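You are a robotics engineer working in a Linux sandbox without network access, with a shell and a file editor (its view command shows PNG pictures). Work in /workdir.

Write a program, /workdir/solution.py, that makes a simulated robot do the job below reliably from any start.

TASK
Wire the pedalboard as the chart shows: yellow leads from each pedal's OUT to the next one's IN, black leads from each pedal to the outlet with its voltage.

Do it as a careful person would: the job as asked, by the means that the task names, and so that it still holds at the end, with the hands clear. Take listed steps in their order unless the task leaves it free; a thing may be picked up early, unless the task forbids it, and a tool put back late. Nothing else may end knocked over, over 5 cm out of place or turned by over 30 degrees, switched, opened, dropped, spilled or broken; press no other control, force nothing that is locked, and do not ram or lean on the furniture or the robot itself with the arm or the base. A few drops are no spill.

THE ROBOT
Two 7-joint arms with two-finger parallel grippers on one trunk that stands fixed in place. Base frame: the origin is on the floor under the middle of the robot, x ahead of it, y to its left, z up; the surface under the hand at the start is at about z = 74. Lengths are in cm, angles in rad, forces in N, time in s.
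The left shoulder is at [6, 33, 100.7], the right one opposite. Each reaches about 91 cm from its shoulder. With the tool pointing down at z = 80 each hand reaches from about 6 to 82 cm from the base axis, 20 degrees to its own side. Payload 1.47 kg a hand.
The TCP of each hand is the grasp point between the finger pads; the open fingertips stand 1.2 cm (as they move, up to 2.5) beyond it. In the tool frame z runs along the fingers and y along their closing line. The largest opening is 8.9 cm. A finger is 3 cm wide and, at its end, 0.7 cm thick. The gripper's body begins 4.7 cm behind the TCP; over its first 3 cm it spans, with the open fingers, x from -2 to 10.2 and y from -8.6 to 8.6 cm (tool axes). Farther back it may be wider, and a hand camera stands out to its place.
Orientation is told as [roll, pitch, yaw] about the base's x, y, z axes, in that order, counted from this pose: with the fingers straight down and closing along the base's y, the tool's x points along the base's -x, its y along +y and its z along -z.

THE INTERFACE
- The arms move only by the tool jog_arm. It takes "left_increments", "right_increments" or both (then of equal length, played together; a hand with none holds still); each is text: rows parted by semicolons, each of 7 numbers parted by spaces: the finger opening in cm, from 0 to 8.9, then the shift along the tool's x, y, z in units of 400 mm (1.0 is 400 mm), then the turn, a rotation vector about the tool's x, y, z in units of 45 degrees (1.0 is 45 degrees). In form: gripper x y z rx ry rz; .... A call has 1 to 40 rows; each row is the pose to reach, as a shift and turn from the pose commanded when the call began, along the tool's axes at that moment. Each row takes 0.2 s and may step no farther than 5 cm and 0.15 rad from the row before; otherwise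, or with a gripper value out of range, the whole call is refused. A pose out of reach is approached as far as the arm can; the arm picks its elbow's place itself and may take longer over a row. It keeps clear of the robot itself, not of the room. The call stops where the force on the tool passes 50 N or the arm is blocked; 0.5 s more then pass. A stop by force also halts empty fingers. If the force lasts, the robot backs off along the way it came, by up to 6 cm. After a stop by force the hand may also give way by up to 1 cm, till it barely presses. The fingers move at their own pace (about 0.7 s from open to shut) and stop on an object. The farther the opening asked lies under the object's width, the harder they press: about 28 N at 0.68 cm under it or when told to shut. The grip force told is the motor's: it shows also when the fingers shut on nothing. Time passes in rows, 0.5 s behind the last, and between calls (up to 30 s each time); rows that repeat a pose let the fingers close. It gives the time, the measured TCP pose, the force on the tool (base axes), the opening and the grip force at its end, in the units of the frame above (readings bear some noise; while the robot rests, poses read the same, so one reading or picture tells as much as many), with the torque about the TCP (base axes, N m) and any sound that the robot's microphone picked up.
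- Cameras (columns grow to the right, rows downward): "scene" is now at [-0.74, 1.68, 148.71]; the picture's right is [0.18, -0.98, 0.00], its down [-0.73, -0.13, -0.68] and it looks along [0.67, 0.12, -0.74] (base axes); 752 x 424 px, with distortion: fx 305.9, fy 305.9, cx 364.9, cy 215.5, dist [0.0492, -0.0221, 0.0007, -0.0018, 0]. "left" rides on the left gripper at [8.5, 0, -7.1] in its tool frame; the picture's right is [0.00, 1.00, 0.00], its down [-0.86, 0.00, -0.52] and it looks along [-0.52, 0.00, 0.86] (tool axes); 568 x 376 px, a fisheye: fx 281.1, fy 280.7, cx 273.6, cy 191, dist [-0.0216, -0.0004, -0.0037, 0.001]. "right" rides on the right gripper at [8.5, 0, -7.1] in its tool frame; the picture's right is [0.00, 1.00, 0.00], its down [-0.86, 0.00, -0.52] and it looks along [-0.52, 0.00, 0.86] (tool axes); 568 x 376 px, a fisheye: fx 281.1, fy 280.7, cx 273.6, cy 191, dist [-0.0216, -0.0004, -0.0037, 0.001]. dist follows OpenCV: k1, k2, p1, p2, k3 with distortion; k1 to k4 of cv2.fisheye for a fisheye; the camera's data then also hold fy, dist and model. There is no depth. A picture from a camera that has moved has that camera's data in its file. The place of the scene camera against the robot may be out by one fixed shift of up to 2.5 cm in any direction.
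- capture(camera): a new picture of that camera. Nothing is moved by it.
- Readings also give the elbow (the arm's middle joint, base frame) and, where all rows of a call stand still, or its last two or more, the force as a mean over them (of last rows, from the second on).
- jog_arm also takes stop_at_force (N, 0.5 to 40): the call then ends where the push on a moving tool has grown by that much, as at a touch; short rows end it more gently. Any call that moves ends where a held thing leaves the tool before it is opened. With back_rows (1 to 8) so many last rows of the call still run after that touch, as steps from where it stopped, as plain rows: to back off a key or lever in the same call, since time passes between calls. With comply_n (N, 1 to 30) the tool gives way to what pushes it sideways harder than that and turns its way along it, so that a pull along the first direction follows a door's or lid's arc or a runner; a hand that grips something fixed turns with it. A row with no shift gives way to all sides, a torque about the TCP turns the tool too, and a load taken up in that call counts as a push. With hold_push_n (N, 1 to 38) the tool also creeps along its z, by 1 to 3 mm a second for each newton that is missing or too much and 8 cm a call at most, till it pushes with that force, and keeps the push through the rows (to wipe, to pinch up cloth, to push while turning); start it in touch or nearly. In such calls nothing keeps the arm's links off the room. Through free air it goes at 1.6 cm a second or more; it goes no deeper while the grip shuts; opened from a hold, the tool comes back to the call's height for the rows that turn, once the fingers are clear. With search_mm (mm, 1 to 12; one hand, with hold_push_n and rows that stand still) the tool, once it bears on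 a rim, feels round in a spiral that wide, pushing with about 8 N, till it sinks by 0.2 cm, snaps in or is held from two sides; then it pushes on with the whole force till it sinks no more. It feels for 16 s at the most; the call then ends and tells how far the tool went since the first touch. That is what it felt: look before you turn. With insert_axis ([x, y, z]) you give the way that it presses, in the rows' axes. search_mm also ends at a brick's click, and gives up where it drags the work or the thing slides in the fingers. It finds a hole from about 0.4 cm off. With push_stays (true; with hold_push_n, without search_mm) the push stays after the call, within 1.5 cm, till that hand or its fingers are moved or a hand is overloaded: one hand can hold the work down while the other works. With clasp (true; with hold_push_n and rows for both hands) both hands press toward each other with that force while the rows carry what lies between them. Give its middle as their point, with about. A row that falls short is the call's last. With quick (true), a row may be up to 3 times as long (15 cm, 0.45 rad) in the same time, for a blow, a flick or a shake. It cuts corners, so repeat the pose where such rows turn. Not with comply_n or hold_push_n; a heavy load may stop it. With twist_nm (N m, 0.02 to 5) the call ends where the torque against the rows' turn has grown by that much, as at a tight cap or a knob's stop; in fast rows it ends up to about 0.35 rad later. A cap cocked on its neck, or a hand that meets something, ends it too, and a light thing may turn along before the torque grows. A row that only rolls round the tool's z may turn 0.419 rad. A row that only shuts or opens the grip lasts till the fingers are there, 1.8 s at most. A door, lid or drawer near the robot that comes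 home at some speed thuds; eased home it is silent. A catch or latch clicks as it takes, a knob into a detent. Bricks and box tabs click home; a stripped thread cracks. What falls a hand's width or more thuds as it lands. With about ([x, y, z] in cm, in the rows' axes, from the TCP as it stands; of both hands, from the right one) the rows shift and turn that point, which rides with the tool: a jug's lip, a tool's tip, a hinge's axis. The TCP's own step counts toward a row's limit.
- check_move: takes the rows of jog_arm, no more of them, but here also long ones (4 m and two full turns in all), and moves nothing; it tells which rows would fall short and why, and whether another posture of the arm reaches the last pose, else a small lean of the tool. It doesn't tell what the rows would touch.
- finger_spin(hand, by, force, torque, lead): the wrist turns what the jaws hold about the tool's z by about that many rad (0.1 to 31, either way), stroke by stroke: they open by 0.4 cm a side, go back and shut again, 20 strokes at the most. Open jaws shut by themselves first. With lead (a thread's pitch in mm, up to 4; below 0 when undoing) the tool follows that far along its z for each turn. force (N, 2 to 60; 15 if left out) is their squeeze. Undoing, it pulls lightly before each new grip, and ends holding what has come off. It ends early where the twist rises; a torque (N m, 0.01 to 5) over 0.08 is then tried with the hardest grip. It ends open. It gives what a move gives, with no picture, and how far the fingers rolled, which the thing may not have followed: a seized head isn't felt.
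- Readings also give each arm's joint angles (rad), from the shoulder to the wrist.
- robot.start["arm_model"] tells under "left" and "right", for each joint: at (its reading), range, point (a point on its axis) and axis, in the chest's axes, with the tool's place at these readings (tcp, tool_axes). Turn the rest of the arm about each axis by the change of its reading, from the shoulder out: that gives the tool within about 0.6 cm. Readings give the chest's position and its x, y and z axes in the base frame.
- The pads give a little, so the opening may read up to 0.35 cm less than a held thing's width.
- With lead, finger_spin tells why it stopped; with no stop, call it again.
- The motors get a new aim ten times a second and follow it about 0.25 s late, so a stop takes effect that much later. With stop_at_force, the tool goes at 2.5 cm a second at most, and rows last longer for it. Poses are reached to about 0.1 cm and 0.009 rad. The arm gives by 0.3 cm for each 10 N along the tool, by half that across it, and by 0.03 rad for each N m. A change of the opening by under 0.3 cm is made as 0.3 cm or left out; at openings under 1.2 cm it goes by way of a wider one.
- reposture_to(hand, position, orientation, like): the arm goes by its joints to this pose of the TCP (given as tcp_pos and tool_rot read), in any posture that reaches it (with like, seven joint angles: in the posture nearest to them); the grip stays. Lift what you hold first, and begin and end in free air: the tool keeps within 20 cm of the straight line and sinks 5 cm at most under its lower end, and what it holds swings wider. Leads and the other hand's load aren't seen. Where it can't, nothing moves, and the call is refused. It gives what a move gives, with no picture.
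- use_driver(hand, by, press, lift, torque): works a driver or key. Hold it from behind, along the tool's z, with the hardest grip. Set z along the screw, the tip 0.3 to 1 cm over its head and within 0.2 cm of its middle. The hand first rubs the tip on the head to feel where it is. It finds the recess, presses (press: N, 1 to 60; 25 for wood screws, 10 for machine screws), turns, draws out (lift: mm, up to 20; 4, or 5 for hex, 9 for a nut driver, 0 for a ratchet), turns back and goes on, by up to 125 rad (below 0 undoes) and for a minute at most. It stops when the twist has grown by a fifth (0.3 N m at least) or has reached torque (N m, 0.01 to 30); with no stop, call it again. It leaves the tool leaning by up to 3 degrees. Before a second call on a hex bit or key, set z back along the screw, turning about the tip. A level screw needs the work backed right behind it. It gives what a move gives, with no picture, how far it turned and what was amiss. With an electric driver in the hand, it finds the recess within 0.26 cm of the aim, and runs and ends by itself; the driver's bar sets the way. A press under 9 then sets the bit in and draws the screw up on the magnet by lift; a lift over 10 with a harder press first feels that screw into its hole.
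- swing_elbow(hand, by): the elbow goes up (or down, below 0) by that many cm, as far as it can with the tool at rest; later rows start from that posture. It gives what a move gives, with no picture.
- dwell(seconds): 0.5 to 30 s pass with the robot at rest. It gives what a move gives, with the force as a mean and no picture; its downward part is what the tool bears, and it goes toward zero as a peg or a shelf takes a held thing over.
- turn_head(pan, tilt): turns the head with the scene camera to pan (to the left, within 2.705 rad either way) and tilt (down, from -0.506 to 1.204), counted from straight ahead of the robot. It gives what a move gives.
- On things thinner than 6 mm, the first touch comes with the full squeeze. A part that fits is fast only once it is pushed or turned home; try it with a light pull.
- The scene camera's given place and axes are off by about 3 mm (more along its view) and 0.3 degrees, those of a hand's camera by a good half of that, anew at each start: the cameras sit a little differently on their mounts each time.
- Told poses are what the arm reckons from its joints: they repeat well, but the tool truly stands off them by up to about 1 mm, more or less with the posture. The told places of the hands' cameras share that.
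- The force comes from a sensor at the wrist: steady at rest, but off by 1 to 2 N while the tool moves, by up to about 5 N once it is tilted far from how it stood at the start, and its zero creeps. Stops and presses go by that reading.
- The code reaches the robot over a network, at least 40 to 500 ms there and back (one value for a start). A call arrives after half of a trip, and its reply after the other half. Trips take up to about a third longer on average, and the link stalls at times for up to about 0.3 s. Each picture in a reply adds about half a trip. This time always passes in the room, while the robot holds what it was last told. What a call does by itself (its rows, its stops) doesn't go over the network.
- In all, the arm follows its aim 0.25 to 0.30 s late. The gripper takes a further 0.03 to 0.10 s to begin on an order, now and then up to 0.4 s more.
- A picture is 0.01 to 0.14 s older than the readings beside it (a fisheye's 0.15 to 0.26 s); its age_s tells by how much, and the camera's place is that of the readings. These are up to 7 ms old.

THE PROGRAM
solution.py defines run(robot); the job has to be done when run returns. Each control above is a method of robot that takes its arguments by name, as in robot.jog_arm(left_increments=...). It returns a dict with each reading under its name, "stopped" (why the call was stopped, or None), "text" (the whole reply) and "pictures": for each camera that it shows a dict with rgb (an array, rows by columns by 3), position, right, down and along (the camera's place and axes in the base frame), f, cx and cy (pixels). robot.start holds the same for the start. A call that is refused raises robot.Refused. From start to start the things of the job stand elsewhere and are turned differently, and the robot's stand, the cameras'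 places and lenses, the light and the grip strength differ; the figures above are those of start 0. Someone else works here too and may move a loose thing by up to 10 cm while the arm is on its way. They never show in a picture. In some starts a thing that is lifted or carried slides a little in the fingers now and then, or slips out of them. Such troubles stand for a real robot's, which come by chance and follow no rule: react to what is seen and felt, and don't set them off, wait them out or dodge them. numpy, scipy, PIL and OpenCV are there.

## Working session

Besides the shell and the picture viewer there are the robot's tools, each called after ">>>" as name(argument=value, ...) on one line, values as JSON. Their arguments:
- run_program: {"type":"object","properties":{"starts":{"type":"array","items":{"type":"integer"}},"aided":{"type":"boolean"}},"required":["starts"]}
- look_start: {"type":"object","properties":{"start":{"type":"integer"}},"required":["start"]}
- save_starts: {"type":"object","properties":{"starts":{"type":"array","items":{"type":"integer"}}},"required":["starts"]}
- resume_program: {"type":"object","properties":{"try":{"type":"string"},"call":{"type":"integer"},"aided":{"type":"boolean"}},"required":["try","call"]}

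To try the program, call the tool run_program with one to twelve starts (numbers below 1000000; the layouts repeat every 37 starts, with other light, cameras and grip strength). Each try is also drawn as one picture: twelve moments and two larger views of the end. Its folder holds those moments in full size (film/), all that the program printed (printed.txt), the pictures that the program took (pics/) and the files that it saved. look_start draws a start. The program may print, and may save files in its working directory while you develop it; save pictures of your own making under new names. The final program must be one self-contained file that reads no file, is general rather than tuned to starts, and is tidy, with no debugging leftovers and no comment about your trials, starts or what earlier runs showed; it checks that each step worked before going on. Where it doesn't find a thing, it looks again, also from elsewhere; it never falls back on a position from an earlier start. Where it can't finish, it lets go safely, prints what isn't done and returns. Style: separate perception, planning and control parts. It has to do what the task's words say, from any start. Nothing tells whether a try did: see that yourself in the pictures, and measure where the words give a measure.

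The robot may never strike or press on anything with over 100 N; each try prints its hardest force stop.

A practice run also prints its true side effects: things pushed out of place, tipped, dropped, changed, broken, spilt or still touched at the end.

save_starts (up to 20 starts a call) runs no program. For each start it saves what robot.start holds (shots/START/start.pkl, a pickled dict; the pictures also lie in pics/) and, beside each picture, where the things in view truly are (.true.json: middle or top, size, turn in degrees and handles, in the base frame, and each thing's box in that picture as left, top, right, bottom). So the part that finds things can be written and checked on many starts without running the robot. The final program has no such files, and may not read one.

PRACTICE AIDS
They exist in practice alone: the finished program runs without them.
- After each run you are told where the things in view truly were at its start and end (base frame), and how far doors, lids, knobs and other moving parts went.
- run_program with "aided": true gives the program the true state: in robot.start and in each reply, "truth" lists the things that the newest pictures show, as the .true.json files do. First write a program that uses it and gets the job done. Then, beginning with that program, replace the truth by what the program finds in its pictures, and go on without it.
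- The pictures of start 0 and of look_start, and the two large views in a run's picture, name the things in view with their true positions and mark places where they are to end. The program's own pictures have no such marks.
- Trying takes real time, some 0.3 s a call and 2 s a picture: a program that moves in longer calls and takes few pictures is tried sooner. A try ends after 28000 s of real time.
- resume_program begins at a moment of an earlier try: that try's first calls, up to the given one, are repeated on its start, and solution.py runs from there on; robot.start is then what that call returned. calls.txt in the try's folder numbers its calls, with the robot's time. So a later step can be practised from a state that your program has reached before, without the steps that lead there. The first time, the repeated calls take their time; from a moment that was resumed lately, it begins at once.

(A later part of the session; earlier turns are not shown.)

```bash
cd /workdir; cat src/00_head.py src/20_table.py
```

```text
"""Wire a pedalboard: three yellow patch leads and four black power leads.

Lengths are in cm and angles in rad, in the robot's base frame. The board's own
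frame has u into the pedals' front faces and v along them, to the left.
A plug is held by its barrel with the hand camera over its pin.
"""
import functools
import itertools
from dataclasses import dataclass, replace

import cv2
import numpy as np
from scipy import ndimage
from scipy.optimize import least_squares
from scipy.spatial.transform import Rotation

# ------------------------------------------------------------------ the things


@dataclass(frozen=True)
class Kind:
    """The build of one kind of lead."""
    name: str
    pin: float          # length of the metal pin
    pin_radius: float
    radius: float       # of the barrel
    cord: float         # length from boot to boot
    cord_radius: float


PATCH = Kind('patch', 3.0, 0.32, 0.7, 25.5, 0.27)
POWER = Kind('power', 1.0, 0.275, 0.6, 32.0, 0.18)
BARREL, BOOT = 2.6, 1.0
STUB = BARREL / 2 + BOOT    # from a plug's middle to its cord

TABLE_Z, TABLE_COLOUR = 74.0, (0.82, 1.0, 1.12)
BOARD_RISE, SOCKET_RISE, PEDAL_RISE, KNOB_RISE = 3.0, 4.73, 7.0, 8.8
BOARD_HALF, BOARD_DEPTH, FOOT_PLACE = 28.4, 12.5, 26.0
PEDAL_HALF, PEDAL_DEPTH = 4.6, 11.8

# The pedals in signal order: name, supply, place along the board, hue of the case.
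PEDALS = (('FUZZ', '9V', 22.4, 18), ('PHASER', '18V', 12.0, 122),
          ('DELAY', '12V', -12.0, 215), ('REVERB', '24V', -22.4, 280))
OUTLETS = {'9V': 4.65, '18V': 1.55, '12V': -1.55, '24V': -4.65}
SOCKETS = {f'POWER {volts}': v for volts, v in OUTLETS.items()}
for _name, _volts, _v, _ in PEDALS:
    SOCKETS.update({f'{_name} IN': _v + 3.2, f'{_name} {_volts}': _v, f'{_name} OUT': _v - 3.2})

# Bare places (u, v) on the tops, clear of the knobs and footswitches.
BARE_TOPS = ([(4.0, v) for v in np.linspace(-4.2, 4.2, 7)]
             + [(8.0, pedal[2] + side) for pedal in PEDALS for side in (-2.9, 2.9)])


@dataclass(frozen=True)
class Link:
    """One lead of the chart."""
    kind: Kind
    sockets: tuple

    @property
    def place(self):
        return np.mean([SOCKETS[socket] for socket in self.sockets])


# The power leads go from the outside in, so that no cord hangs before an outlet still to be used.
PATCH_LINKS = [Link(PATCH, (f'{a[0]} OUT', f'{b[0]} IN')) for a, b in zip(PEDALS, PEDALS[1:])]
POWER_LINKS = [Link(POWER, (f'{PEDALS[k][0]} {PEDALS[k][1]}', f'POWER {PEDALS[k][1]}')) for k in (0, 3, 1, 2)]
CHART = PATCH_LINKS + POWER_LINKS

# The gripper, in its tool frame.
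PAD_HALF, FINGER_REACH = 1.6, 2.5
WIDE = 8.9
HANDS = ('left', 'right')

# -------------------------------------------------------------------- geometry

TOOL_DOWN = np.diag([-1.0, 1.0, -1.0])
UP = np.array([0.0, 0.0, 1.0])


def wrap(angle):
    return (angle + np.pi) % (2 * np.pi) - np.pi


def ahead(heading):
    """The level unit vector with this heading."""
    return np.stack(np.broadcast_arrays(np.cos(heading), np.sin(heading), 0.0), -1)


def bearing(vector):
    return np.arctan2(vector[..., 1], vector[..., 0])


def tool_axes(roll_pitch_yaw):
    return Rotation.from_euler('xyz', roll_pitch_yaw).as_matrix() @ TOOL_DOWN


@dataclass
class Pose:
    """A TCP pose: the heading of the camera's side, and the fingers' tilt that way."""
    at: np.ndarray
    heading: float
    tilt: float = 0.0

    @property
    def axes(self):
        return tool_axes([0.0, self.tilt, self.heading + np.pi])

    def moved(self, shift):
        return Pose(self.at + shift, self.heading, self.tilt)

    def risen(self, rise):
        return Pose(np.r_[self.at[:2], TABLE_Z + rise], self.heading, self.tilt)

    def toward(self, other, share):
        return Pose(*(a + share * (b - a) for a, b in ((self.at, other.at), (self.heading, other.heading),
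                                                       (self.tilt, other.tilt))))


@dataclass
class Board:
    """Where the middle of the pedals' front faces stands, and which way they face."""
    x: float
    y: float
    heading: float

    def point(self, u, v, rise=0.0):
        c, s = np.cos(self.heading), np.sin(self.heading)
        return np.stack(np.broadcast_arrays(self.x + u * c - v * s, self.y + u * s + v * c, TABLE_Z + rise), -1)

    def local(self, point):
        c, s = np.cos(self.heading), np.sin(self.heading)
        dx, dy = point[..., 0] - self.x, point[..., 1] - self.y
        return dx * c + dy * s, dy * c - dx * s

    def socket(self, name):
        return self.point(0.0, SOCKETS[name], SOCKET_RISE)

    def tail(self, name):
        """Where the cord leaves the plug in this socket."""
        return self.point(-BARREL - BOOT, SOCKETS[name], SOCKET_RISE)

    def distance(self, point):
        """The level distance from the board's outline."""
        u, v = self.local(point)
        return np.hypot(np.maximum(np.maximum(-u, u - BOARD_DEPTH), 0), np.maximum(abs(v) - BOARD_HALF, 0))


@dataclass(eq=False)
class Plug:
    """A loose plug; its shoulder is where the pin leaves the barrel."""
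    kind: Kind
    shoulder: np.ndarray
    heading: float
    score: float = 0.0
    range: float = 0.0

    def along(self, distance):
        return self.shoulder + np.multiply.outer(distance, ahead(self.heading))

    @property
    def middle(self):
        return self.along(-BARREL / 2)

    @property
    def tail(self):
        return self.along(-BARREL - BOOT)

    def overlaps(self, other):
        """Whether both are sightings of the same barrel, or of the same pin."""
        way = other.middle - self.middle
        return (abs(way @ ahead(self.heading)) < 2.2 and abs(way @ ahead(self.heading + np.pi / 2)) < 0.9
                or np.linalg.norm(other.shoulder - self.shoulder) < 0.9)

    def is_like(self, other, within=1.2):
        return np.linalg.norm(other.middle - self.middle) < within and abs(wrap(other.heading - self.heading)) < 0.5
def disc(radius):
    size = 2 * int(round(radius)) + 1
    return cv2.getStructuringElement(cv2.MORPH_ELLIPSE, (size, size))


def ramp(value, low, high):
    return np.clip((value - low) / (high - low), 0, 1)


def masked_blur(image, mask, sigma):
    """The image smoothed over the masked pixels alone, and carried on into the gaps between them."""
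    total, weight = 0.0, 1e-12
    for scale, share in ((1, 1.0), (4, 0.02), (16, 1e-4)):
        small = [cv2.resize(layer, None, fx=1 / (2 * scale), fy=1 / (2 * scale), interpolation=cv2.INTER_AREA)
                 for layer in (image * mask, mask)]
        blurred = [cv2.resize(cv2.GaussianBlur(layer, (0, 0), sigma / 2), image.shape[::-1]) for layer in small]
        total, weight = total + share * blurred[0], weight + share * blurred[1]
    return total / weight


class TableMap:
    """What one view shows of the leads, laid flat at the height of a lying plug."""
    SCALE = 8
    Z = TABLE_Z + 0.55

    def __init__(self, view, board):
        self.view, self.board = view, board
        span = min(1.4 * (view.position[2] - TABLE_Z), 42)
        self.grid = level_grid(*(view.position[:2, None] + [-span, span]).ravel(), self.Z, self.SCALE)
        self.origin = self.grid[0, 0]
        self.rgb = view.sample(self.grid)
        self.hidden = self._behind_board()
        self.seen = (view.sample(self.grid, view.open_pixels()) > 0.99) & (self.hidden == 0)
        self.finished = np.zeros(self.seen.shape, np.float32)
        self._classify()

    def cells(self, points):
        return (points[..., :2] - self.origin[:2]) * self.SCALE

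    def read(self, layer, points, outside=0.0):
        cells = np.moveaxis(self.cells(points), -1, 0)
        return ndimage.map_coordinates(layer, cells, np.float32, order=1, cval=outside)

    def colour(self, kind):
        return self.yellow if kind is PATCH else self.black

    def barrel(self, kind):
        return self.yellow if kind is PATCH else self.glossy_black

    def _behind_board(self):
        corners = box_corners((-0.5, BOARD_DEPTH), (-BOARD_HALF - 0.1, BOARD_HALF + 0.1), (1.4, 3.0))
        cases = box_corners((-0.1, BOARD_DEPTH), (-BOARD_HALF + 1.2, BOARD_HALF - 1.2), (PEDAL_RISE + 0.2,))
        flat = self.view.flatten(self.board.point(*np.r_[corners, cases].T), self.Z)
        hidden = np.zeros(self.grid.shape[:2], np.uint8)
        cv2.fillConvexPoly(hidden, cv2.convexHull(np.round(self.cells(flat)[:, ::-1]).astype(np.int32)), 1)
        return hidden

    def _find_top(self, blank):
        """The table top: the hull of the large blank patches."""
        _, labels, stats, _ = cv2.connectedComponentsWithStats(blank.astype(np.uint8))
        large = np.flatnonzero(stats[1:, cv2.CC_STAT_AREA] > 60 * self.SCALE ** 2) + 1
        top = np.zeros(blank.shape, np.uint8)
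        if len(large):
            cv2.fillConvexPoly(top, cv2.convexHull(cv2.findNonZero(np.isin(labels, large).astype(np.uint8))), 1)
        return top > 0

    def _classify(self):
        """Split the picture into table top, yellow, black and bare metal, each from 0 to 1."""
        red, green, blue = cv2.split(cv2.GaussianBlur(self.rgb, (0, 0), 0.6))
        u, v = self.board.local(self.grid)
        tint = cv2.GaussianBlur((blue - red) / (blue + red + 20), (0, 0), 1.2)
        sure = self.seen & (u > -22) & (abs(v) < 42)
        usual_tint, usual_blue = (np.median(layer[sure if sure.sum() > 500 else self.seen]) for layer in (tint, blue))
        blank = self.seen & (tint > 0.35 * usual_tint) & (blue > 0.35 * usual_blue)
        blank = cv2.morphologyEx(blank.astype(np.uint8), cv2.MORPH_OPEN, disc(3))
        self.top = self._find_top(blank)
        inner = (cv2.erode(blank, disc(2)) * self.top).astype(np.float32)
        light, warmth = (masked_blur(layer, inner, self.SCALE) + 1e-3 for layer in (green, red / (blue + 5)))

        on, bright = self.seen & self.top, green / light
        self.yellow = ramp(((red + green) / 2 - blue) / light, 0.0, 0.5) * on
        plain = ramp(self.yellow, 0.5, 0.1) * on
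        grey = ramp(red / (blue + 5) / warmth, 1.1, 1.3) * plain
        self.black = ramp(bright, 0.78, 0.52) * plain
        self.metal = np.maximum(grey * ramp(bright, 0.62, 0.88), ramp(bright, 1.15, 1.35) * plain)
        self.pin = np.maximum(self.metal, 0.8 * np.maximum(grey, self.black))
        self.glossy_black = np.maximum(self.black, grey * ramp(bright, 1.0, 0.8))
        self.dark_line = ramp(cv2.morphologyEx(np.minimum(bright, 1), cv2.MORPH_BLACKHAT, disc(4)), 0.1, 0.28) * plain
        self.thing = np.maximum(self.yellow, np.maximum(self.black, self.metal))

    def _plug_score(self, kind, shoulders, headings):
        """How well a plug of this kind fits at each of these places, at most 1; its pin may be under the board."""
        way, side = ahead(headings), ahead(headings + np.pi / 2)

        def mean(layer, alongs, acrosses):
            spots = np.array(list(itertools.product(alongs, acrosses)))
            points = shoulders[..., None, :] + spots[:, :1] * way[..., None, :] + spots[:, 1:] * side[..., None, :]
            return self.read(layer, points).mean(-1)

        colour, body = self.colour(kind), (-0.45, -1.0, -1.6, -2.2)
        barrel = mean(self.barrel(kind), body, (-kind.radius + 0.2, 0, kind.radius - 0.2))
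        beside = mean(colour, body, (-kind.radius - 0.3, kind.radius + 0.3))
        shine, pins = (self.pin, np.linspace(0.5, 2.7, 5)) if kind is PATCH else (self.metal, (0.3, 0.5, 0.7))
        pin = mean(shine, pins, (-0.1, 0.1)) - 0.5 * mean(shine, pins, (-0.7, 0.7))
        pin += 0.4 * mean(self.hidden, pins, (0.0,))
        boot = mean(self.black, (-3.1, -3.4), (-0.08, 0.08)) - 0.6 * mean(self.black, (-3.3, -3.6), (-0.7, 0.7))
        front = mean(self.barrel(kind), (0.6, 0.85), (-0.45, 0, 0.45))
        fit = 0.3 * barrel - 0.2 * beside + 0.45 * np.minimum(pin / 0.65, 1) + 0.25 * boot - 0.15 * front
        return fit - 1.5 * np.maximum(0.75 - barrel, 0) - np.maximum(0.2 - pin, 0)

    def plugs(self, kind):
        """The loose plugs of this kind."""
        kernel = disc(0.75 * kind.radius * self.SCALE).astype(np.float32)
        thick = cv2.filter2D(self.barrel(kind), -1, kernel / kernel.sum()) > 0.7
        middles = self.grid[::2, ::2][thick[::2, ::2]]
        if not len(middles):
            return []
        headings = np.radians(np.arange(0, 360, 10.0))
        shoulders = middles[:, None] + ahead(headings) * BARREL / 2
        scores = self._plug_score(kind, shoulders, np.broadcast_to(headings, shoulders.shape[:2]))
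        turns, scores = scores.argmax(1), scores.max(1)
        found = []
        while scores.max() > 0.35:
            best = scores.argmax()
            plug = self._refine(kind, shoulders[best, turns[best]], headings[turns[best]])
            scores[np.linalg.norm(middles - middles[best], axis=1) < 1.0] = 0
            if plug.score > 0.5 and not any(plug.overlaps(other) for other in found):
                found.append(plug)
        return found

    def find_again(self, plug):
        """This plug as this view shows it, or None."""
        return next((other for other in self.plugs(plug.kind) if other.is_like(plug, 1.6)), None)

    def _refine(self, kind, shoulder, heading):
        middle = shoulder - ahead(heading) * BARREL / 2
        moves = box_corners(*[np.arange(-2, 3)] * 3)
        for step in (0.16, 0.07):
            middles = middle + moves * [step, step, 0]
            headings = heading + moves[:, 2] * step / 2
            scores = self._plug_score(kind, middles + ahead(headings) * BARREL / 2, headings)
            weight = np.exp((scores - scores.max()) / 0.012)
            middle, heading = weight @ middles / weight.sum(), weight @ headings / weight.sum()
        middle = self.view.flatten(middle, TABLE_Z + kind.radius)
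        return Plug(kind, middle + ahead(heading) * BARREL / 2, wrap(heading), scores.max(),
                    np.linalg.norm(middle - self.view.position))

    def crowding(self, centre, heading, inner, outer, shift):
        """The share of the strips beside this line, where the fingers land and close, that is not bare table."""
        acrosses = np.r_[np.linspace(inner, outer + shift, 7), -np.linspace(inner, outer - shift, 7)]
        spots = np.array(list(itertools.product(np.linspace(-PAD_HALF, PAD_HALF, 17), acrosses)))
        points = centre + spots[:, :1] * ahead(heading) + spots[:, 1:] * ahead(heading + np.pi / 2)
        return np.mean(self.read(self.thing, points) > 0.55)

    def cord_beside(self, kind, point, heading):
        """The shift from this place onto the cord that runs by it with this heading, or None."""
        shifts = np.outer(np.linspace(-2.5, 2.5, 101), ahead(heading + np.pi / 2))
        stretch = point + np.outer(np.linspace(-0.8, 0.8, 9), ahead(heading))
        points = self.view.flatten(stretch + shifts[:, None], self.Z)
        cover = ndimage.gaussian_filter1d(self.read(self.colour(kind), points).mean(1), 3)
        best = np.argmax(cover - 0.15 * np.linalg.norm(shifts, axis=1))
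        return shifts[best] if cover[best] > 0.3 else None

    def room(self):
        """For each cell, how far it is from the nearest lead and from the table's edge."""
        leads = cv2.morphologyEx((np.maximum(self.yellow, self.black) > 0.55).astype(np.uint8), cv2.MORPH_OPEN, disc(1))
        top = np.pad(self.top.astype(np.uint8), 1)
        return (cv2.distanceTransform(1 - leads, cv2.DIST_L2, 3) / self.SCALE,
                cv2.distanceTransform(top, cv2.DIST_L2, 3)[1:-1, 1:-1] / self.SCALE)

    def mark_finished(self, link):
        """Note where the cord of this finished link runs, so that it isn't taken for a loose one."""
        first, second = (self.view.flatten(self.board.tail(socket), self.Z) for socket in link.sockets)
        end = Plug(link.kind, second + (BARREL + BOOT) * ahead(self.board.heading), self.board.heading)
        cost, path = self.follow(link.kind, first, self.board.heading + np.pi, [end])[1][0]
        if cost < 25:
            cv2.polylines(self.finished, [np.round(self.cells(path)[:, ::-1]).astype(np.int32)], False, 1.0, 5)

    def follow(self, kind, start, heading, plugs=()):
        """Follow a cord from start, by a beam search for a smooth path along its colour.

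        Gives the path as far as a loose cord shows, and for each of the plugs the cost and the path of reaching it.
        """
        step, turns = 0.5, np.linspace(-0.45, 0.45, 11)
        near_yellow = cv2.dilate(self.yellow, disc(2))
        dark = np.maximum(self.black, self.dark_line) * (1 - 0.5 * near_yellow)
        own, crossing = (self.yellow, self.black) if kind is PATCH else (dark, near_yellow)
        evidence = cv2.blur(np.maximum(own, 0.41 * crossing), (2, 2), anchor=(0, 0))
        misfit = np.where(self.seen & (self.room[1] > 0.5), 1 - np.minimum(evidence / 0.75, 1), 0.45)
        shifts = np.linspace(-0.4, 0.4, 5)
        paths = (self.view.flatten(start, self.Z) + shifts[:, None] * ahead(heading + np.pi / 2))[:, None]
        headings, bends, costs, borrowed = np.full(5, float(heading)), np.zeros(5), shifts ** 2, np.zeros(5)
        shown, gain, reached = paths[2] + np.outer((0, step), ahead(heading)), 0.0, [(np.inf, None)] * len(plugs)
        for count in range(1, int(1.25 * kind.cord / step)):
            parents, bend = np.repeat(np.arange(len(costs)), len(turns)), np.tile(turns, len(costs))
            way = headings[parents] + bend
            ends = paths[parents, -1] + step * ahead(way)
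            astray = self.read(misfit, ends, 0.45)
            cost = costs[parents] + astray + 2.0 * bend ** 2 + 2.0 * (bend - bends[parents]) ** 2
            order, grain = np.argsort(cost), np.where(astray > 0.44, 2.0, 1.0)[:, None]
            keys = (np.round(np.c_[ends[:, :2] / 0.25, way / 0.15] / grain) * grain)[order] @ [1e7, 1e3, 1]
            kept = order[np.sort(np.unique(keys, return_index=True)[1])[:900]]
            paths = np.concatenate([paths[parents[kept]], ends[kept, None]], 1)
            headings, bends, costs = way[kept], bend[kept], cost[kept]
            borrowed = borrowed[parents[kept]] + self.read(self.finished, ends[kept])
            gains = 0.35 * count - costs - 0.45 * borrowed
            if gains.max() > gain and count * step < 1.1 * kind.cord:
                shown, gain = paths[gains.argmax()], gains.max()
            for k, plug in enumerate(plugs):
                miss = np.linalg.norm(paths[:, -1, :2] - plug.tail[:2], axis=1)
                total = (costs + (miss / 0.6) ** 2 + (wrap(headings - plug.heading) / 0.6) ** 2
                         + ((count * step - kind.cord) / 3.5) ** 2)
                if total.min() < reached[k][0]:
                    reached[k] = total.min(), paths[total.argmin()]
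        return shown, reached
```

```bash
cd /workdir; python -m dev.t_end 045_start259 045_start271 045_start282 045_start283 045_start284 045_start286; cp v/a.png v/e1.png; python -m dev.t_end 045_start287 045_start288 045_start291 045_start295; cp v/a.png v/e2.png
```

```text
(no output)
```

View /workdir/v/e1.png

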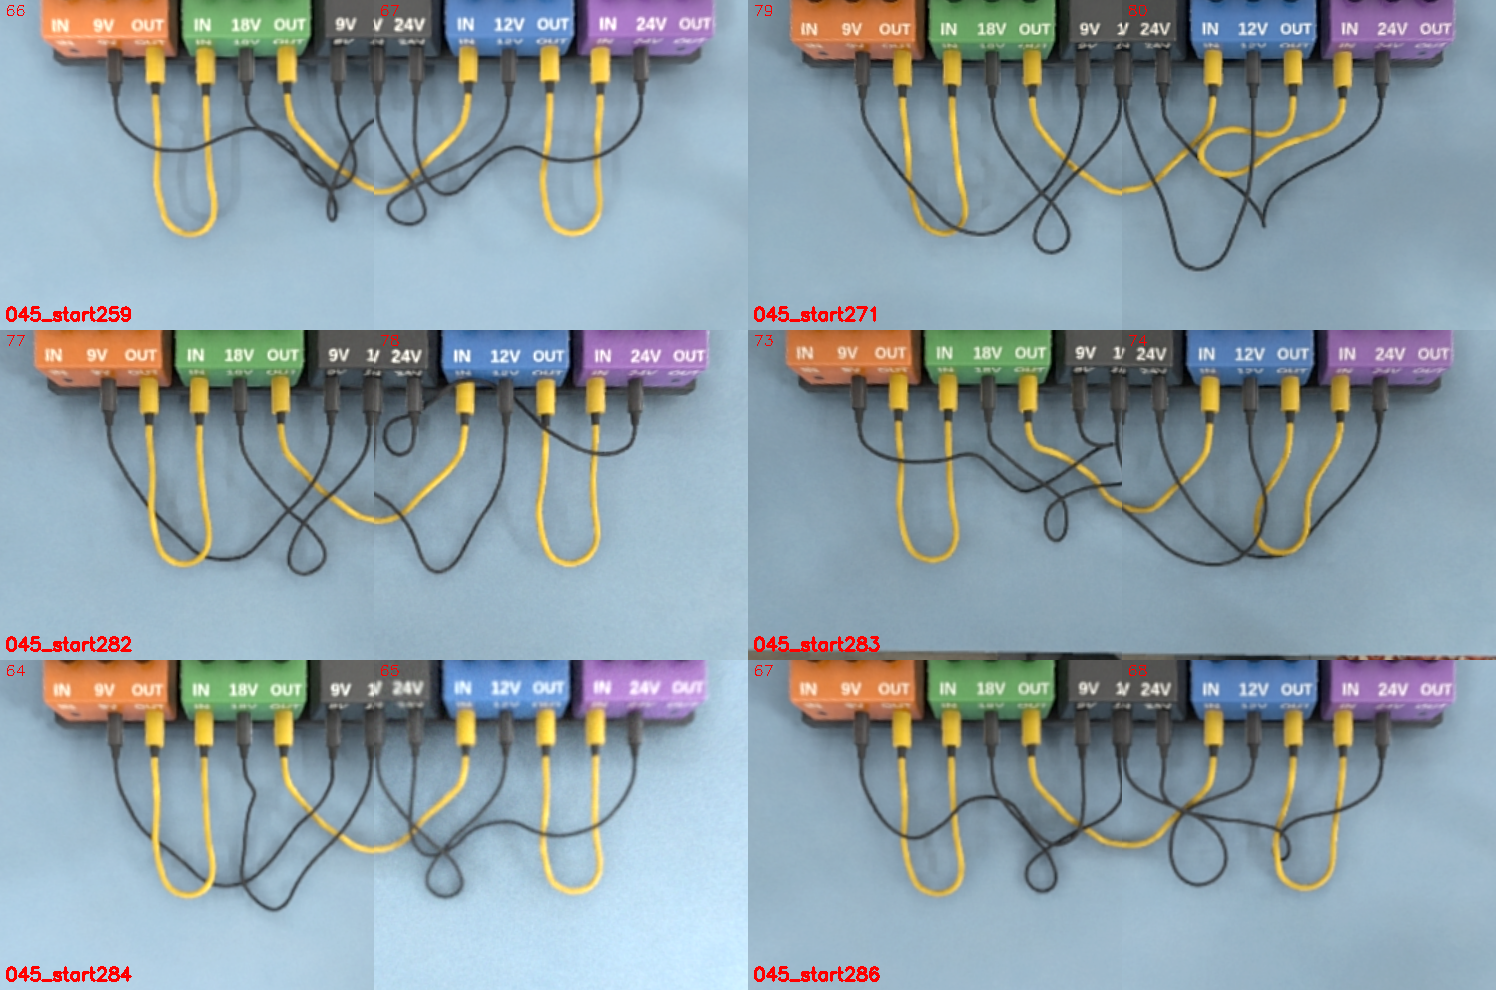

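View /workdir/v/e2.png

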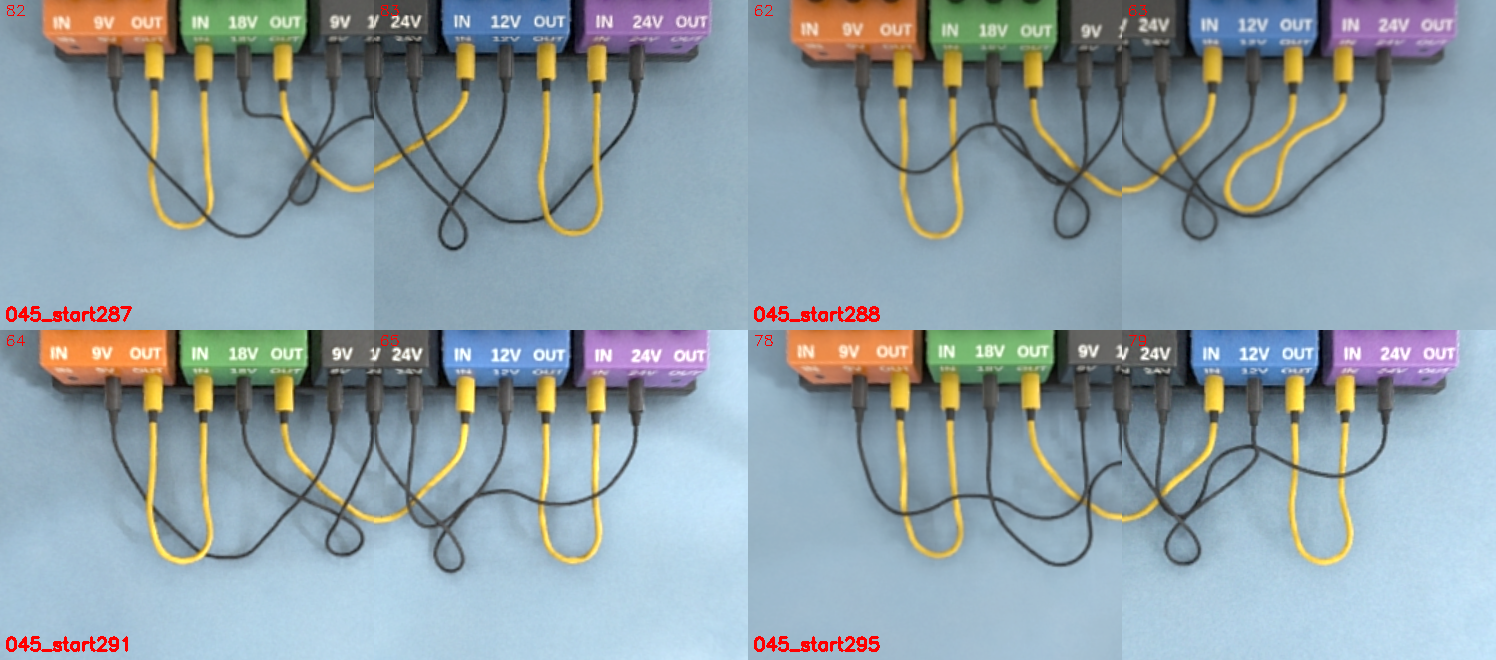

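```bash
cd /workdir; grep -n -E "MATES|FIRST|LINK|LANDING|HOVER|TUG|SHOT" runs/045_start281/log.txt | sed -n '1,400p' | awk '/FUZZ 9V/{f=1} f' | head -60 | cut -c1-330
```

```text
327:LINK ('FUZZ 9V', 'POWER 9V') attempt 0 empty ['FUZZ 9V', 'POWER 9V']
331:FIRST 4 [-3.96 35.09] -3.12 twin [-3.72 31.08] cost 8.20 None [8.2, 8.2, 8.4, 8.4]
332:TUG ('left', array([-4.86, 35.07]), array([-8., 38.]), np.float64(3.167998310010245), np.float64(3.167998310010245), np.float64(1.9569434655692988), 0.0, 'PLUG')
344:LINK ('FUZZ 9V', 'POWER 9V') attempt 1 empty ['FUZZ 9V', 'POWER 9V']
347:FIRST 4 [-6.93 38.07] -3.11 twin [-3.97 31.14] cost 7.30 ('left', 'FUZZ 9V', np.float64(0.012605042016806723), np.True_) [7.3, 8.3, 8.5, 9.8]
351:HOVER (array([-0.08, -0.  ,  0.  ]), np.float64(0.0), np.float32(0.99)) (np.float64(0.004201680672268907), 2.4, 0.1)
364:LANDING [-19.  -4.]
401:LINK ('FUZZ 9V', 'POWER 9V') attempt 2 empty ['POWER 9V']
404:  MATES 35.50 expected 2 [([-19.9, 1.8], -1.7, 0.99, 2.5, 6.3), ([-18.7, 8.5], -1.1, 0.91, 4.8, 4.5), ([-8.3, 18.1], -0.8, 0.9, 43.2, -16.7)]
407:  MATES 35.50 expected 2 [([-19.9, 1.9], -1.7, 0.99, 5.3, 3.5), ([-8.4, 18.3], -0.9, 0.98, 44.9, -16.7), ([-18.6, 8.4], -1.1, 0.93, 8.0, 1.3)]
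410:  MATES 35.50 expected 2 [([-20.0, 1.7], -1.6, 0.98, 1.2, 7.6), ([-18.7, 8.3], -1.1, 0.87, 4.4, 4.9)]
413:  MATES 35.50 expected 2 [([-19.9, 1.8], -1.6, 1.0, 2.4, 5.2), ([-18.6, 8.4], -1.1, 0.93, 4.1, 5.2), ([-8.4, 18.2], -0.9, 0.73, 19.9, -14.0)]
415:TUG ('left', array([-19.49,  17.2 ]), array([-19.76,  18.98]), np.float64(-2.1694567298511407), np.float64(-1.8023979432417732), np.float64(3.792246372304603), 0.0, '')
427:LINK ('FUZZ 9V', 'POWER 9V') attempt 3 empty ['POWER 9V']
430:  MATES 35.50 expected 2 [([-20.7, 3.6], -1.7, 1.0, 1.5, 23.5), ([-19.0, 9.8], -0.9, 0.93, 3.1, 21.9)]
433:  MATES 35.50 expected 2 [([-20.7, 3.7], -1.6, 0.97, 3.9, 13.4), ([-19.0, 9.8], -0.9, 0.96, 6.3, 18.7), ([-13.8, 18.9], -0.6, 0.76, 21.6, -5.2)]
438:HOVER (array([ 0.01, -0.3 ,  0.  ]), np.float64(-0.05), np.float32(0.93)) (np.float64(0.13865546218487396), 2.2, 0.1)
480:LINK ('FUZZ 9V', 'POWER 9V') attempt 4 empty []
481:LINK ('REVERB 24V', 'POWER 24V') attempt 0 empty ['REVERB 24V', 'POWER 24V']
485:FIRST 5 [ -5.24 -28.69] -2.80 twin [ -3.61 -32.42] cost 7.51 None [7.5, 7.6, 8.0, 10.0]
486:TUG ('right', array([ -5.24, -28.69]), array([-10., -27.]), np.float64(-2.7988858825805245), np.float64(-2.7988858825805245), np.float64(1.815632639363834), 0.0, 'PLUG')
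498:LINK ('REVERB 24V', 'POWER 24V') attempt 1 empty ['REVERB 24V', 'POWER 24V']
501:FIRST 5 [ -9.43 -27.11] -3.02 twin [-15.54 -37.32] cost 6.66 ('right', 'REVERB 24V', np.float64(0.0), np.True_) [6.7, 8.0, 8.7, 10.0]
505:HOVER (array([-0.26,  0.06,  0.  ]), np.float64(-0.0), np.float32(0.94)) (np.float64(0.0), 2.4, 0.1)
516:LANDING [-18.   5.]
555:LINK ('REVERB 24V', 'POWER 24V') attempt 2 empty ['POWER 24V']
558:  MATES 35.50 expected 2 [([-14.0, -41.0], -2.6, 0.94, 405.0, -32.7), ([-19.9, -8.4], 1.3, 0.99, 1.9, 23.1), ([-15.5, -37.4], -2.7, 0.92, 201.4, -22.5)]
563:HOVER (array([-0.02,  0.3 ,  0.  ]), np.float64(-0.03), np.float32(0.99)) (np.float64(0.0), 2.4, 0.1)
600:LINK ('REVERB 24V', 'POWER 24V') attempt 3 empty []
601:LINK ('PHASER 18V', 'POWER 18V') attempt 0 empty ['PHASER 18V', 'POWER 18V']
605:FIRST 1 [-22.12   4.15] -1.62 twin None cost 3.40 ('left', 'PHASER 18V', np.float64(0.025210084033613446), np.True_) [3.4]
609:HOVER (array([ 0.06, -0.02,  0.  ]), np.float64(-0.0), np.float32(1.0)) (np.float64(0.029411764705882353), 2.2, 0.1)
646:LINK ('PHASER 18V', 'POWER 18V') attempt 1 empty ['PHASER 18V', 'POWER 18V']
650:FIRST 2 [-12.67  25.14] 0.75 twin [-13.03  18.93] cost 4.60 ('left', 'PHASER 18V', np.float64(0.0), np.True_) [4.6, 9.8]
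654:HOVER (array([0.11, 0.1 , 0.  ]), np.float64(0.01), np.float32(0.96)) (np.float64(0.0), 2.4, 0.1)
698:LINK ('PHASER 18V', 'POWER 18V') attempt 2 empty ['PHASER 18V', 'POWER 18V']
702:FIRST 2 [-12.93  19.09] 0.63 twin None cost 8.77 ('left', 'PHASER 18V', np.float64(0.22268907563025211), np.True_) [8.8, 10.2]
706:HOVER (array([ 0.  , -0.03,  0.  ]), np.float64(0.04), np.float32(0.94)) (np.float64(0.2605042016806723), 2.2, 0.1)
746:LINK ('PHASER 18V', 'POWER 18V') attempt 3 empty ['PHASER 18V', 'POWER 18V']
750:FIRST 2 [-13.19  27.5 ] 0.14 twin None cost 7.69 ('left', 'PHASER 18V', np.float64(0.0), np.True_) [7.7, 10.2]
754:HOVER (array([ 0.21, -0.11,  0.  ]), np.float64(0.03), np.float32(0.97)) (np.float64(0.0), 2.4, 0.1)
791:LINK ('PHASER 18V', 'POWER 18V') attempt 4 empty ['PHASER 18V', 'POWER 18V']
795:FIRST 2 [-8.07 35.08] 0.34 twin None cost 9.23 ('left', 'PHASER 18V', np.float64(0.0), np.True_) [9.2, 10.2]
799:HOVER (array([ 0.09, -0.01,  0.  ]), np.float64(0.03), np.float32(0.99)) (np.float64(0.0), 2.4, 0.1)
837:LINK ('PHASER 18V', 'POWER 18V') attempt 5 empty ['PHASER 18V', 'POWER 18V']
841:FIRST 2 [-17.04  29.51] 0.37 twin None cost 8.09 ('left', 'PHASER 18V', np.float64(0.0), np.True_) [8.1, 10.2]
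845:HOVER (array([ 0.15, -0.09,  0.  ]), np.float64(0.0), np.float32(0.98)) (np.float64(0.0), 2.4, 0.1)
882:LINK ('PHASER 18V', 'POWER 18V') attempt 6 empty ['PHASER 18V', 'POWER 18V']
886:FIRST 2 [-8.07 39.78] -0.39 twin [-8.03 35.23] cost 7.72 ('left', 'PHASER 18V', np.float64(0.0), np.True_) [7.7, 9.3]
890:HOVER (array([-0.02, -0.06,  0.  ]), np.float64(0.04), np.float32(1.0)) (np.float64(0.0), 2.4, 0.1)
930:LINK ('PHASER 18V', 'POWER 18V') attempt 7 empty ['POWER 18V']
933:  MATES 34.50 expected 0 [([-11.0, 27.6], 0.1, 1.0, 8.0, 17.0)]
938:HOVER (array([ 0.16, -0.08,  0.  ]), np.float64(0.03), np.float32(0.98)) (np.float64(0.0), 2.4, 0.1)
980:LINK ('PHASER 18V', 'POWER 18V') attempt 8 empty []
981:LINK ('DELAY 12V', 'POWER 12V') attempt 0 empty ['DELAY 12V', 'POWER 12V']
985:FIRST 2 [-13.85 -40.99] -2.69 twin [-15.49 -37.4 ] cost 8.03 ('right', 'DELAY 12V', np.float64(0.0), np.True_) [8.0, 10.0]
989:HOVER (array([-0.32,  0.  ,  0.  ]), np.float64(-0.04), np.float32(0.98)) (np.float64(0.0), 2.4, 0.1)
```

```bash
cd /workdir; python -m dev.t_f -32,8,-14,50 045s281:27 29 33 34 35 36 38 39 43
```

```text
(no output)
```

View /workdir/v/a.png

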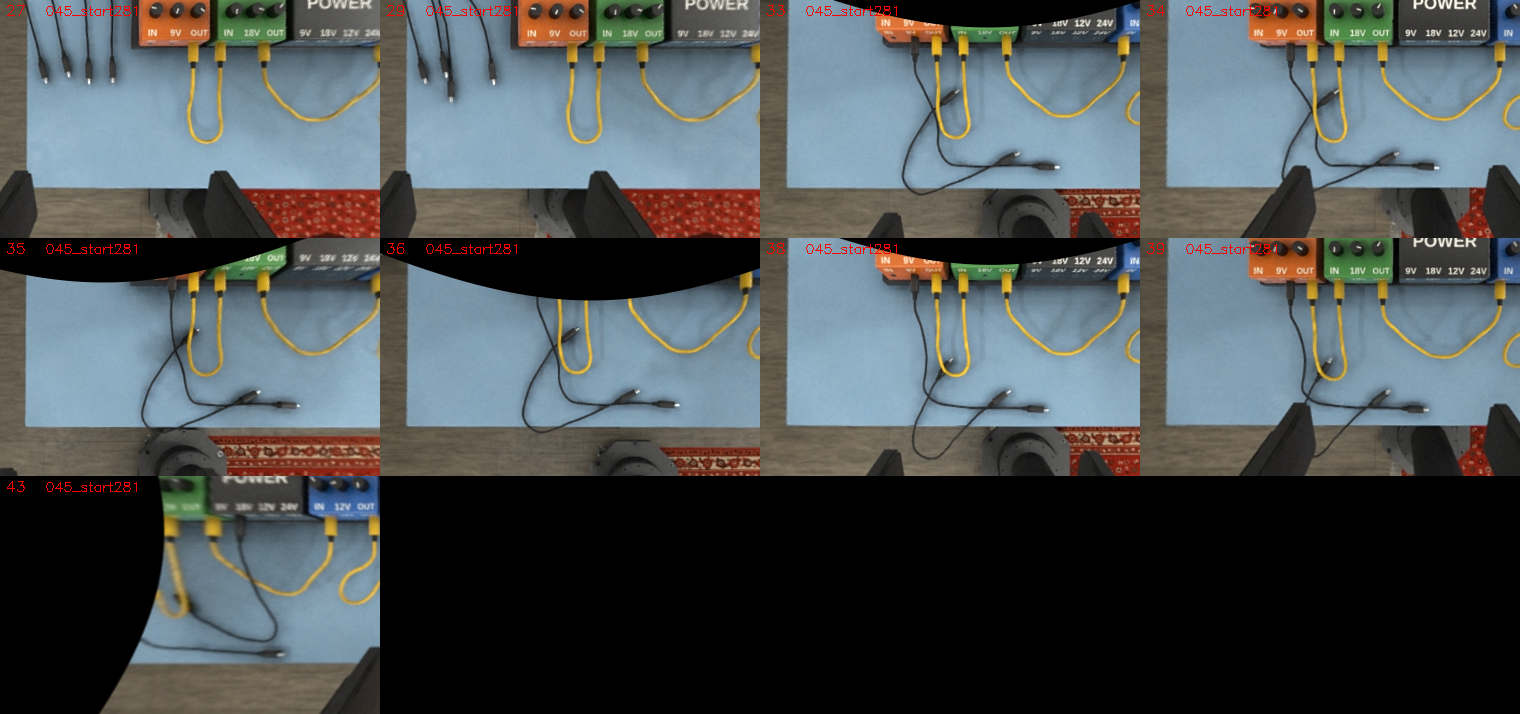

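```bash
cd /workdir; python -m dev.t_f -30,6,-40,20 045s280:11 13 19 21 25 27 29 31 34 37 39 42
```

```text
(no output)
```

```bash
cd /workdir; awk '/LINK .*PHASER OUT/{f=1} f' runs/045_start280/log.txt | grep -E "MATES|FIRST|LINK|LANDING|HOVER|TUG|grasp|HOLD|SLIDE|CARRY|RUNIN|ANEW" | head -90 | cut -c1-260
```

```text
LINK ('PHASER OUT', 'DELAY IN') attempt 0 empty ['PHASER OUT', 'DELAY IN']
FIRST 4 [-11.09   2.98] 2.14 twin [-14.5    0.88] cost 0.28 ('left', 'DELAY IN', np.float64(0.0), np.True_) [0.3, 2.3, 5.1, 7.2]
HOVER (array([-0.1 , -0.82,  0.  ]), np.float64(0.03), np.float32(0.98)) (np.float64(0.0), 2.5999999999999996, 0.1)
  RUNIN [[0.0, 0.0, 0.0], [0.03, 2.4, 0.0], [0.05, 3.8, 0.0]]
HOLD 1.40 [ 2.13 -0.26  2.2 ] [0.03 0.  ]
CARRY hoist False
HOLD 1.40 [ 2.16 -0.26  2.2 ] [-0.08 -0.03]
LINK ('PHASER OUT', 'DELAY IN') attempt 1 empty ['PHASER OUT']
  MATES 28.50 expected 0 [([-13.5, 2.8], 1.5, 0.97, 1.8, 23.2)]
  grasp ('left', np.float64(0.0), np.True_, np.float64(0.18343153856491445))
HOVER (array([-0.28, -0.85,  0.  ]), np.float64(0.01), np.float32(0.98)) (np.float64(0.0), 2.5999999999999996, 0.1)
  RUNIN [[0.0, 0.0, 0.0], [0.03, 2.4, 0.0], [0.05, 3.8, 0.0]]
HOLD 1.40 [ 2.11 -0.26  2.28] [0.09 0.04]
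CARRY hoist False
HOLD 1.40 [ 2.2  -0.26  2.29] [-0.07 -0.03]
LINK ('PHASER OUT', 'DELAY IN') attempt 2 empty []
LINK ('DELAY OUT', 'REVERB IN') attempt 0 empty ['DELAY OUT', 'REVERB IN']
FIRST 2 [ -9.85 -13.95] 2.06 twin [-13.33 -15.81] cost 0.55 ('right', 'REVERB IN', np.float64(0.0), np.True_) [0.5, 2.5]
HOVER (array([ 0.11, -0.59,  0.  ]), np.float64(0.03), np.float32(0.98)) (np.float64(0.008403361344537815), 2.5999999999999996, 0.1)
  RUNIN [[0.03, 0.0, 0.01], [0.05, 2.4, 0.02], [0.05, 3.8, 0.0]]
HOLD 1.40 [2.2  0.   2.17] [ 0.12 -0.13]
CARRY hoist False
HOLD 1.40 [ 2.31 -0.07  2.18] [-0.04 -0.16]
LINK ('DELAY OUT', 'REVERB IN') attempt 1 empty ['DELAY OUT']
  MATES 28.50 expected 0 [([-3.5, -8.4], 0.7, 0.53, 2.7, 12.3)]
  grasp None
TUG ('left', array([ -7.31, -11.82]), array([-15.72,  -9.34]), np.float64(-2.74235550902869), np.float64(-1.9171488824150478), np.float64(1.905735497897128), 0.0, '')
LINK ('DELAY OUT', 'REVERB IN') attempt 2 empty ['DELAY OUT']
  MATES 28.50 expected 0 [([-3.6, -7.1], 0.9, 0.7, 2.4, 20.3)]
  grasp None
TUG ('left', array([-10.19, -11.32]), array([-18.3 , -12.54]), np.float64(-3.132095157842944), np.float64(-1.5680830320161818), np.float64(2.492953375626518), 0.0, '')
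LINK ('DELAY OUT', 'REVERB IN') attempt 3 empty ['DELAY OUT']
  MATES 28.50 expected 0 [([-5.1, -5.4], 1.1, 0.66, 2.2, 18.5)]
  grasp None
TUG ('left', array([-8.01, -9.68]), array([-16.8 ,  -5.22]), np.float64(-2.5540616431358076), np.float64(-1.2190171816173159), np.float64(1.8648758569379078), 0.0, '')
LINK ('DELAY OUT', 'REVERB IN') attempt 4 empty ['DELAY OUT']
  MATES 28.50 expected 0 [([-10.8, -4.1], 1.8, 0.62, 2.4, 16.2)]
  grasp ('right', np.float64(0.02100840336134454), np.True_, np.float64(0.6682338998502569))
HOVER (array([ 0.21, -0.76,  0.  ]), np.float64(-0.19), np.float32(0.91)) (np.float64(0.15546218487394958), 2.4, 0.1)
  RUNIN [[0.22, 0.0, 0.16], [0.11, 2.4, 0.0], [0.06, 3.8, 0.0]]
HOLD 1.37 [ 2.54 -0.13  2.35] None
LINK ('DELAY OUT', 'REVERB IN') attempt 5 empty ['DELAY OUT']
  MATES 28.50 expected 0 [([-9.9, -3.9], 1.3, 0.7, 4.8, 18.0), ([-3.1, -6.2], 0.8, 0.63, 47.0, -6.0)]
  grasp ('right', np.float64(0.31512605042016806), np.True_, np.float64(4.120490334825586))
HOVER (array([-0.43, -0.92,  0.  ]), np.float64(-0.03), np.float32(1.0)) (np.float64(0.0), 2.5999999999999996, 0.1)
  RUNIN [[0.0, 0.0, 0.0], [0.03, 2.4, 0.0], [0.05, 3.8, 0.0]]
HOLD 1.15 [ 2.03 -0.13  2.65] False
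LINK ('DELAY OUT', 'REVERB IN') attempt 6 empty ['DELAY OUT']
  MATES 28.50 expected 0 [([-9.1, -2.7], 1.3, 0.63, 4.5, 14.5), ([-3.2, -6.3], 0.7, 0.63, 34.9, -6.2)]
  grasp ('right', np.float64(0.23529411764705882), np.True_, np.float64(3.1574518894562957))
HOVER (array([-0.43, -0.89,  0.  ]), np.float64(-0.01), np.float32(1.0)) (np.float64(0.0), 2.5999999999999996, 0.1)
  RUNIN [[0.0, 0.0, 0.0], [0.03, 2.4, 0.0], [0.05, 3.8, 0.0]]
LINK ('DELAY OUT', 'REVERB IN') attempt 7 empty ['DELAY OUT']
  MATES 28.50 expected 0 [([-9.1, -2.7], 1.3, 0.78, 4.6, 20.4), ([-3.1, -6.3], 0.8, 0.63, 34.9, -6.2)]
  grasp ('right', np.float64(0.24369747899159663), np.True_, np.float64(4.25837785452938))
TUG ('left', array([-8.82, -1.88]), array([-18.41,  -0.8 ]), np.float64(-1.8896193208604029), np.float64(-1.10175311793944), np.float64(2.4512630667965762), 0.0, 'PLUG')
LINK ('DELAY OUT', 'REVERB IN') attempt 8 empty ['DELAY OUT']
ANEW REVERB IN False
LINK ('DELAY OUT', 'REVERB IN') attempt 9 empty ['DELAY OUT']
  MATES 28.50 expected 0 [([-5.2, -5.9], 1.0, 0.64, 2.5, 17.0)]
  grasp None
TUG ('left', array([ -8.92, -10.55]), array([-18.3 , -10.66]), np.float64(-2.76914025425027), np.float64(-1.62974688945852), np.float64(2.3098848453861516), 0.0, '')
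LINK ('DELAY OUT', 'REVERB IN') attempt 10 empty ['DELAY OUT']
  MATES 28.50 expected 0 [([-3.5, -7.4], 0.4, 0.53, 3.4, 11.6)]
  grasp None
TUG ('right', array([-11.8 , -15.63]), array([-13.91, -18.94]), np.float64(2.9456491782625758), np.float64(2.799462419790089), np.float64(4.005832174994461), 0.0, '')
LINK ('DELAY OUT', 'REVERB IN') attempt 11 empty ['DELAY OUT']
  MATES 28.50 expected 0 [([-3.2, -8.6], 0.7, 0.63, 2.4, 16.8)]
  grasp None
TUG ('left', array([-13.35, -12.44]), array([-17.2 , -14.74]), np.float64(-2.76939530165883), np.float64(-1.494047540115961), np.float64(3.235674675534544), 0.0, '')
LINK ('DELAY OUT', 'REVERB IN') attempt 12 empty ['DELAY OUT']
  MATES 28.50 expected 0 [([-11.5, -4.6], 1.5, 0.95, 2.4, 22.6)]
  grasp ('right', np.float64(0.012605042016806723), np.True_, np.float64(0.5626187901638928))
HOVER (array([-0.3, -1. ,  0. ]), np.float64(0.01), np.float32(0.89)) (np.float64(0.21428571428571427), 2.4, 0.1)
  RUNIN [[0.25, 0.0, 0.21], [0.22, 2.4, 0.08], [0.11, 3.8, 0.0]]
LINK ('DELAY OUT', 'REVERB IN') attempt 13 empty ['DELAY OUT']
  MATES 28.50 expected 0 [([-11.5, -4.6], 1.6, 0.92, 2.1, 22.9)]
  grasp ('right', np.float64(0.029411764705882353), np.True_, np.float64(1.7642792590757814))
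HOVER (array([-0.29, -0.96,  0.  ]), np.float64(0.01), np.float32(0.88)) (np.float64(0.18907563025210083), 2.4, 0.1)
  RUNIN [[0.23, 0.0, 0.19], [0.18, 2.4, 0.05], [0.11, 3.8, 0.01]]
HOLD 1.37 [ 2.31 -0.13  2.53] [0.28 0.03]
SLIDE -4.00
CARRY hoist False
LINK ('DELAY OUT', 'REVERB IN') attempt 14 empty ['DELAY OUT']
  MATES 28.50 expected 0 [([-9.9, -4.8], 1.5, 0.87, 2.5, 22.5)]
  grasp ('right', np.float64(0.15966386554621848), np.True_, np.float64(2.2501041235852566))
HOVER (array([-0.18, -0.95,  0.  ]), np.float64(-0.04), np.float32(0.91)) (np.float64(0.12184873949579832), 2.5999999999999996, 0.1)
  RUNIN [[0.14, 0.0, 0.12], [0.35, 2.4, 0.23], [0.34, 3.8, 0.18]]
LINK ('DELAY OUT', 'REVERB IN') attempt 15 empty ['DELAY OUT']
  MATES 28.50 expected 0 [([-9.9, -4.8], 1.5, 0.84, 2.4, 22.6)]
```

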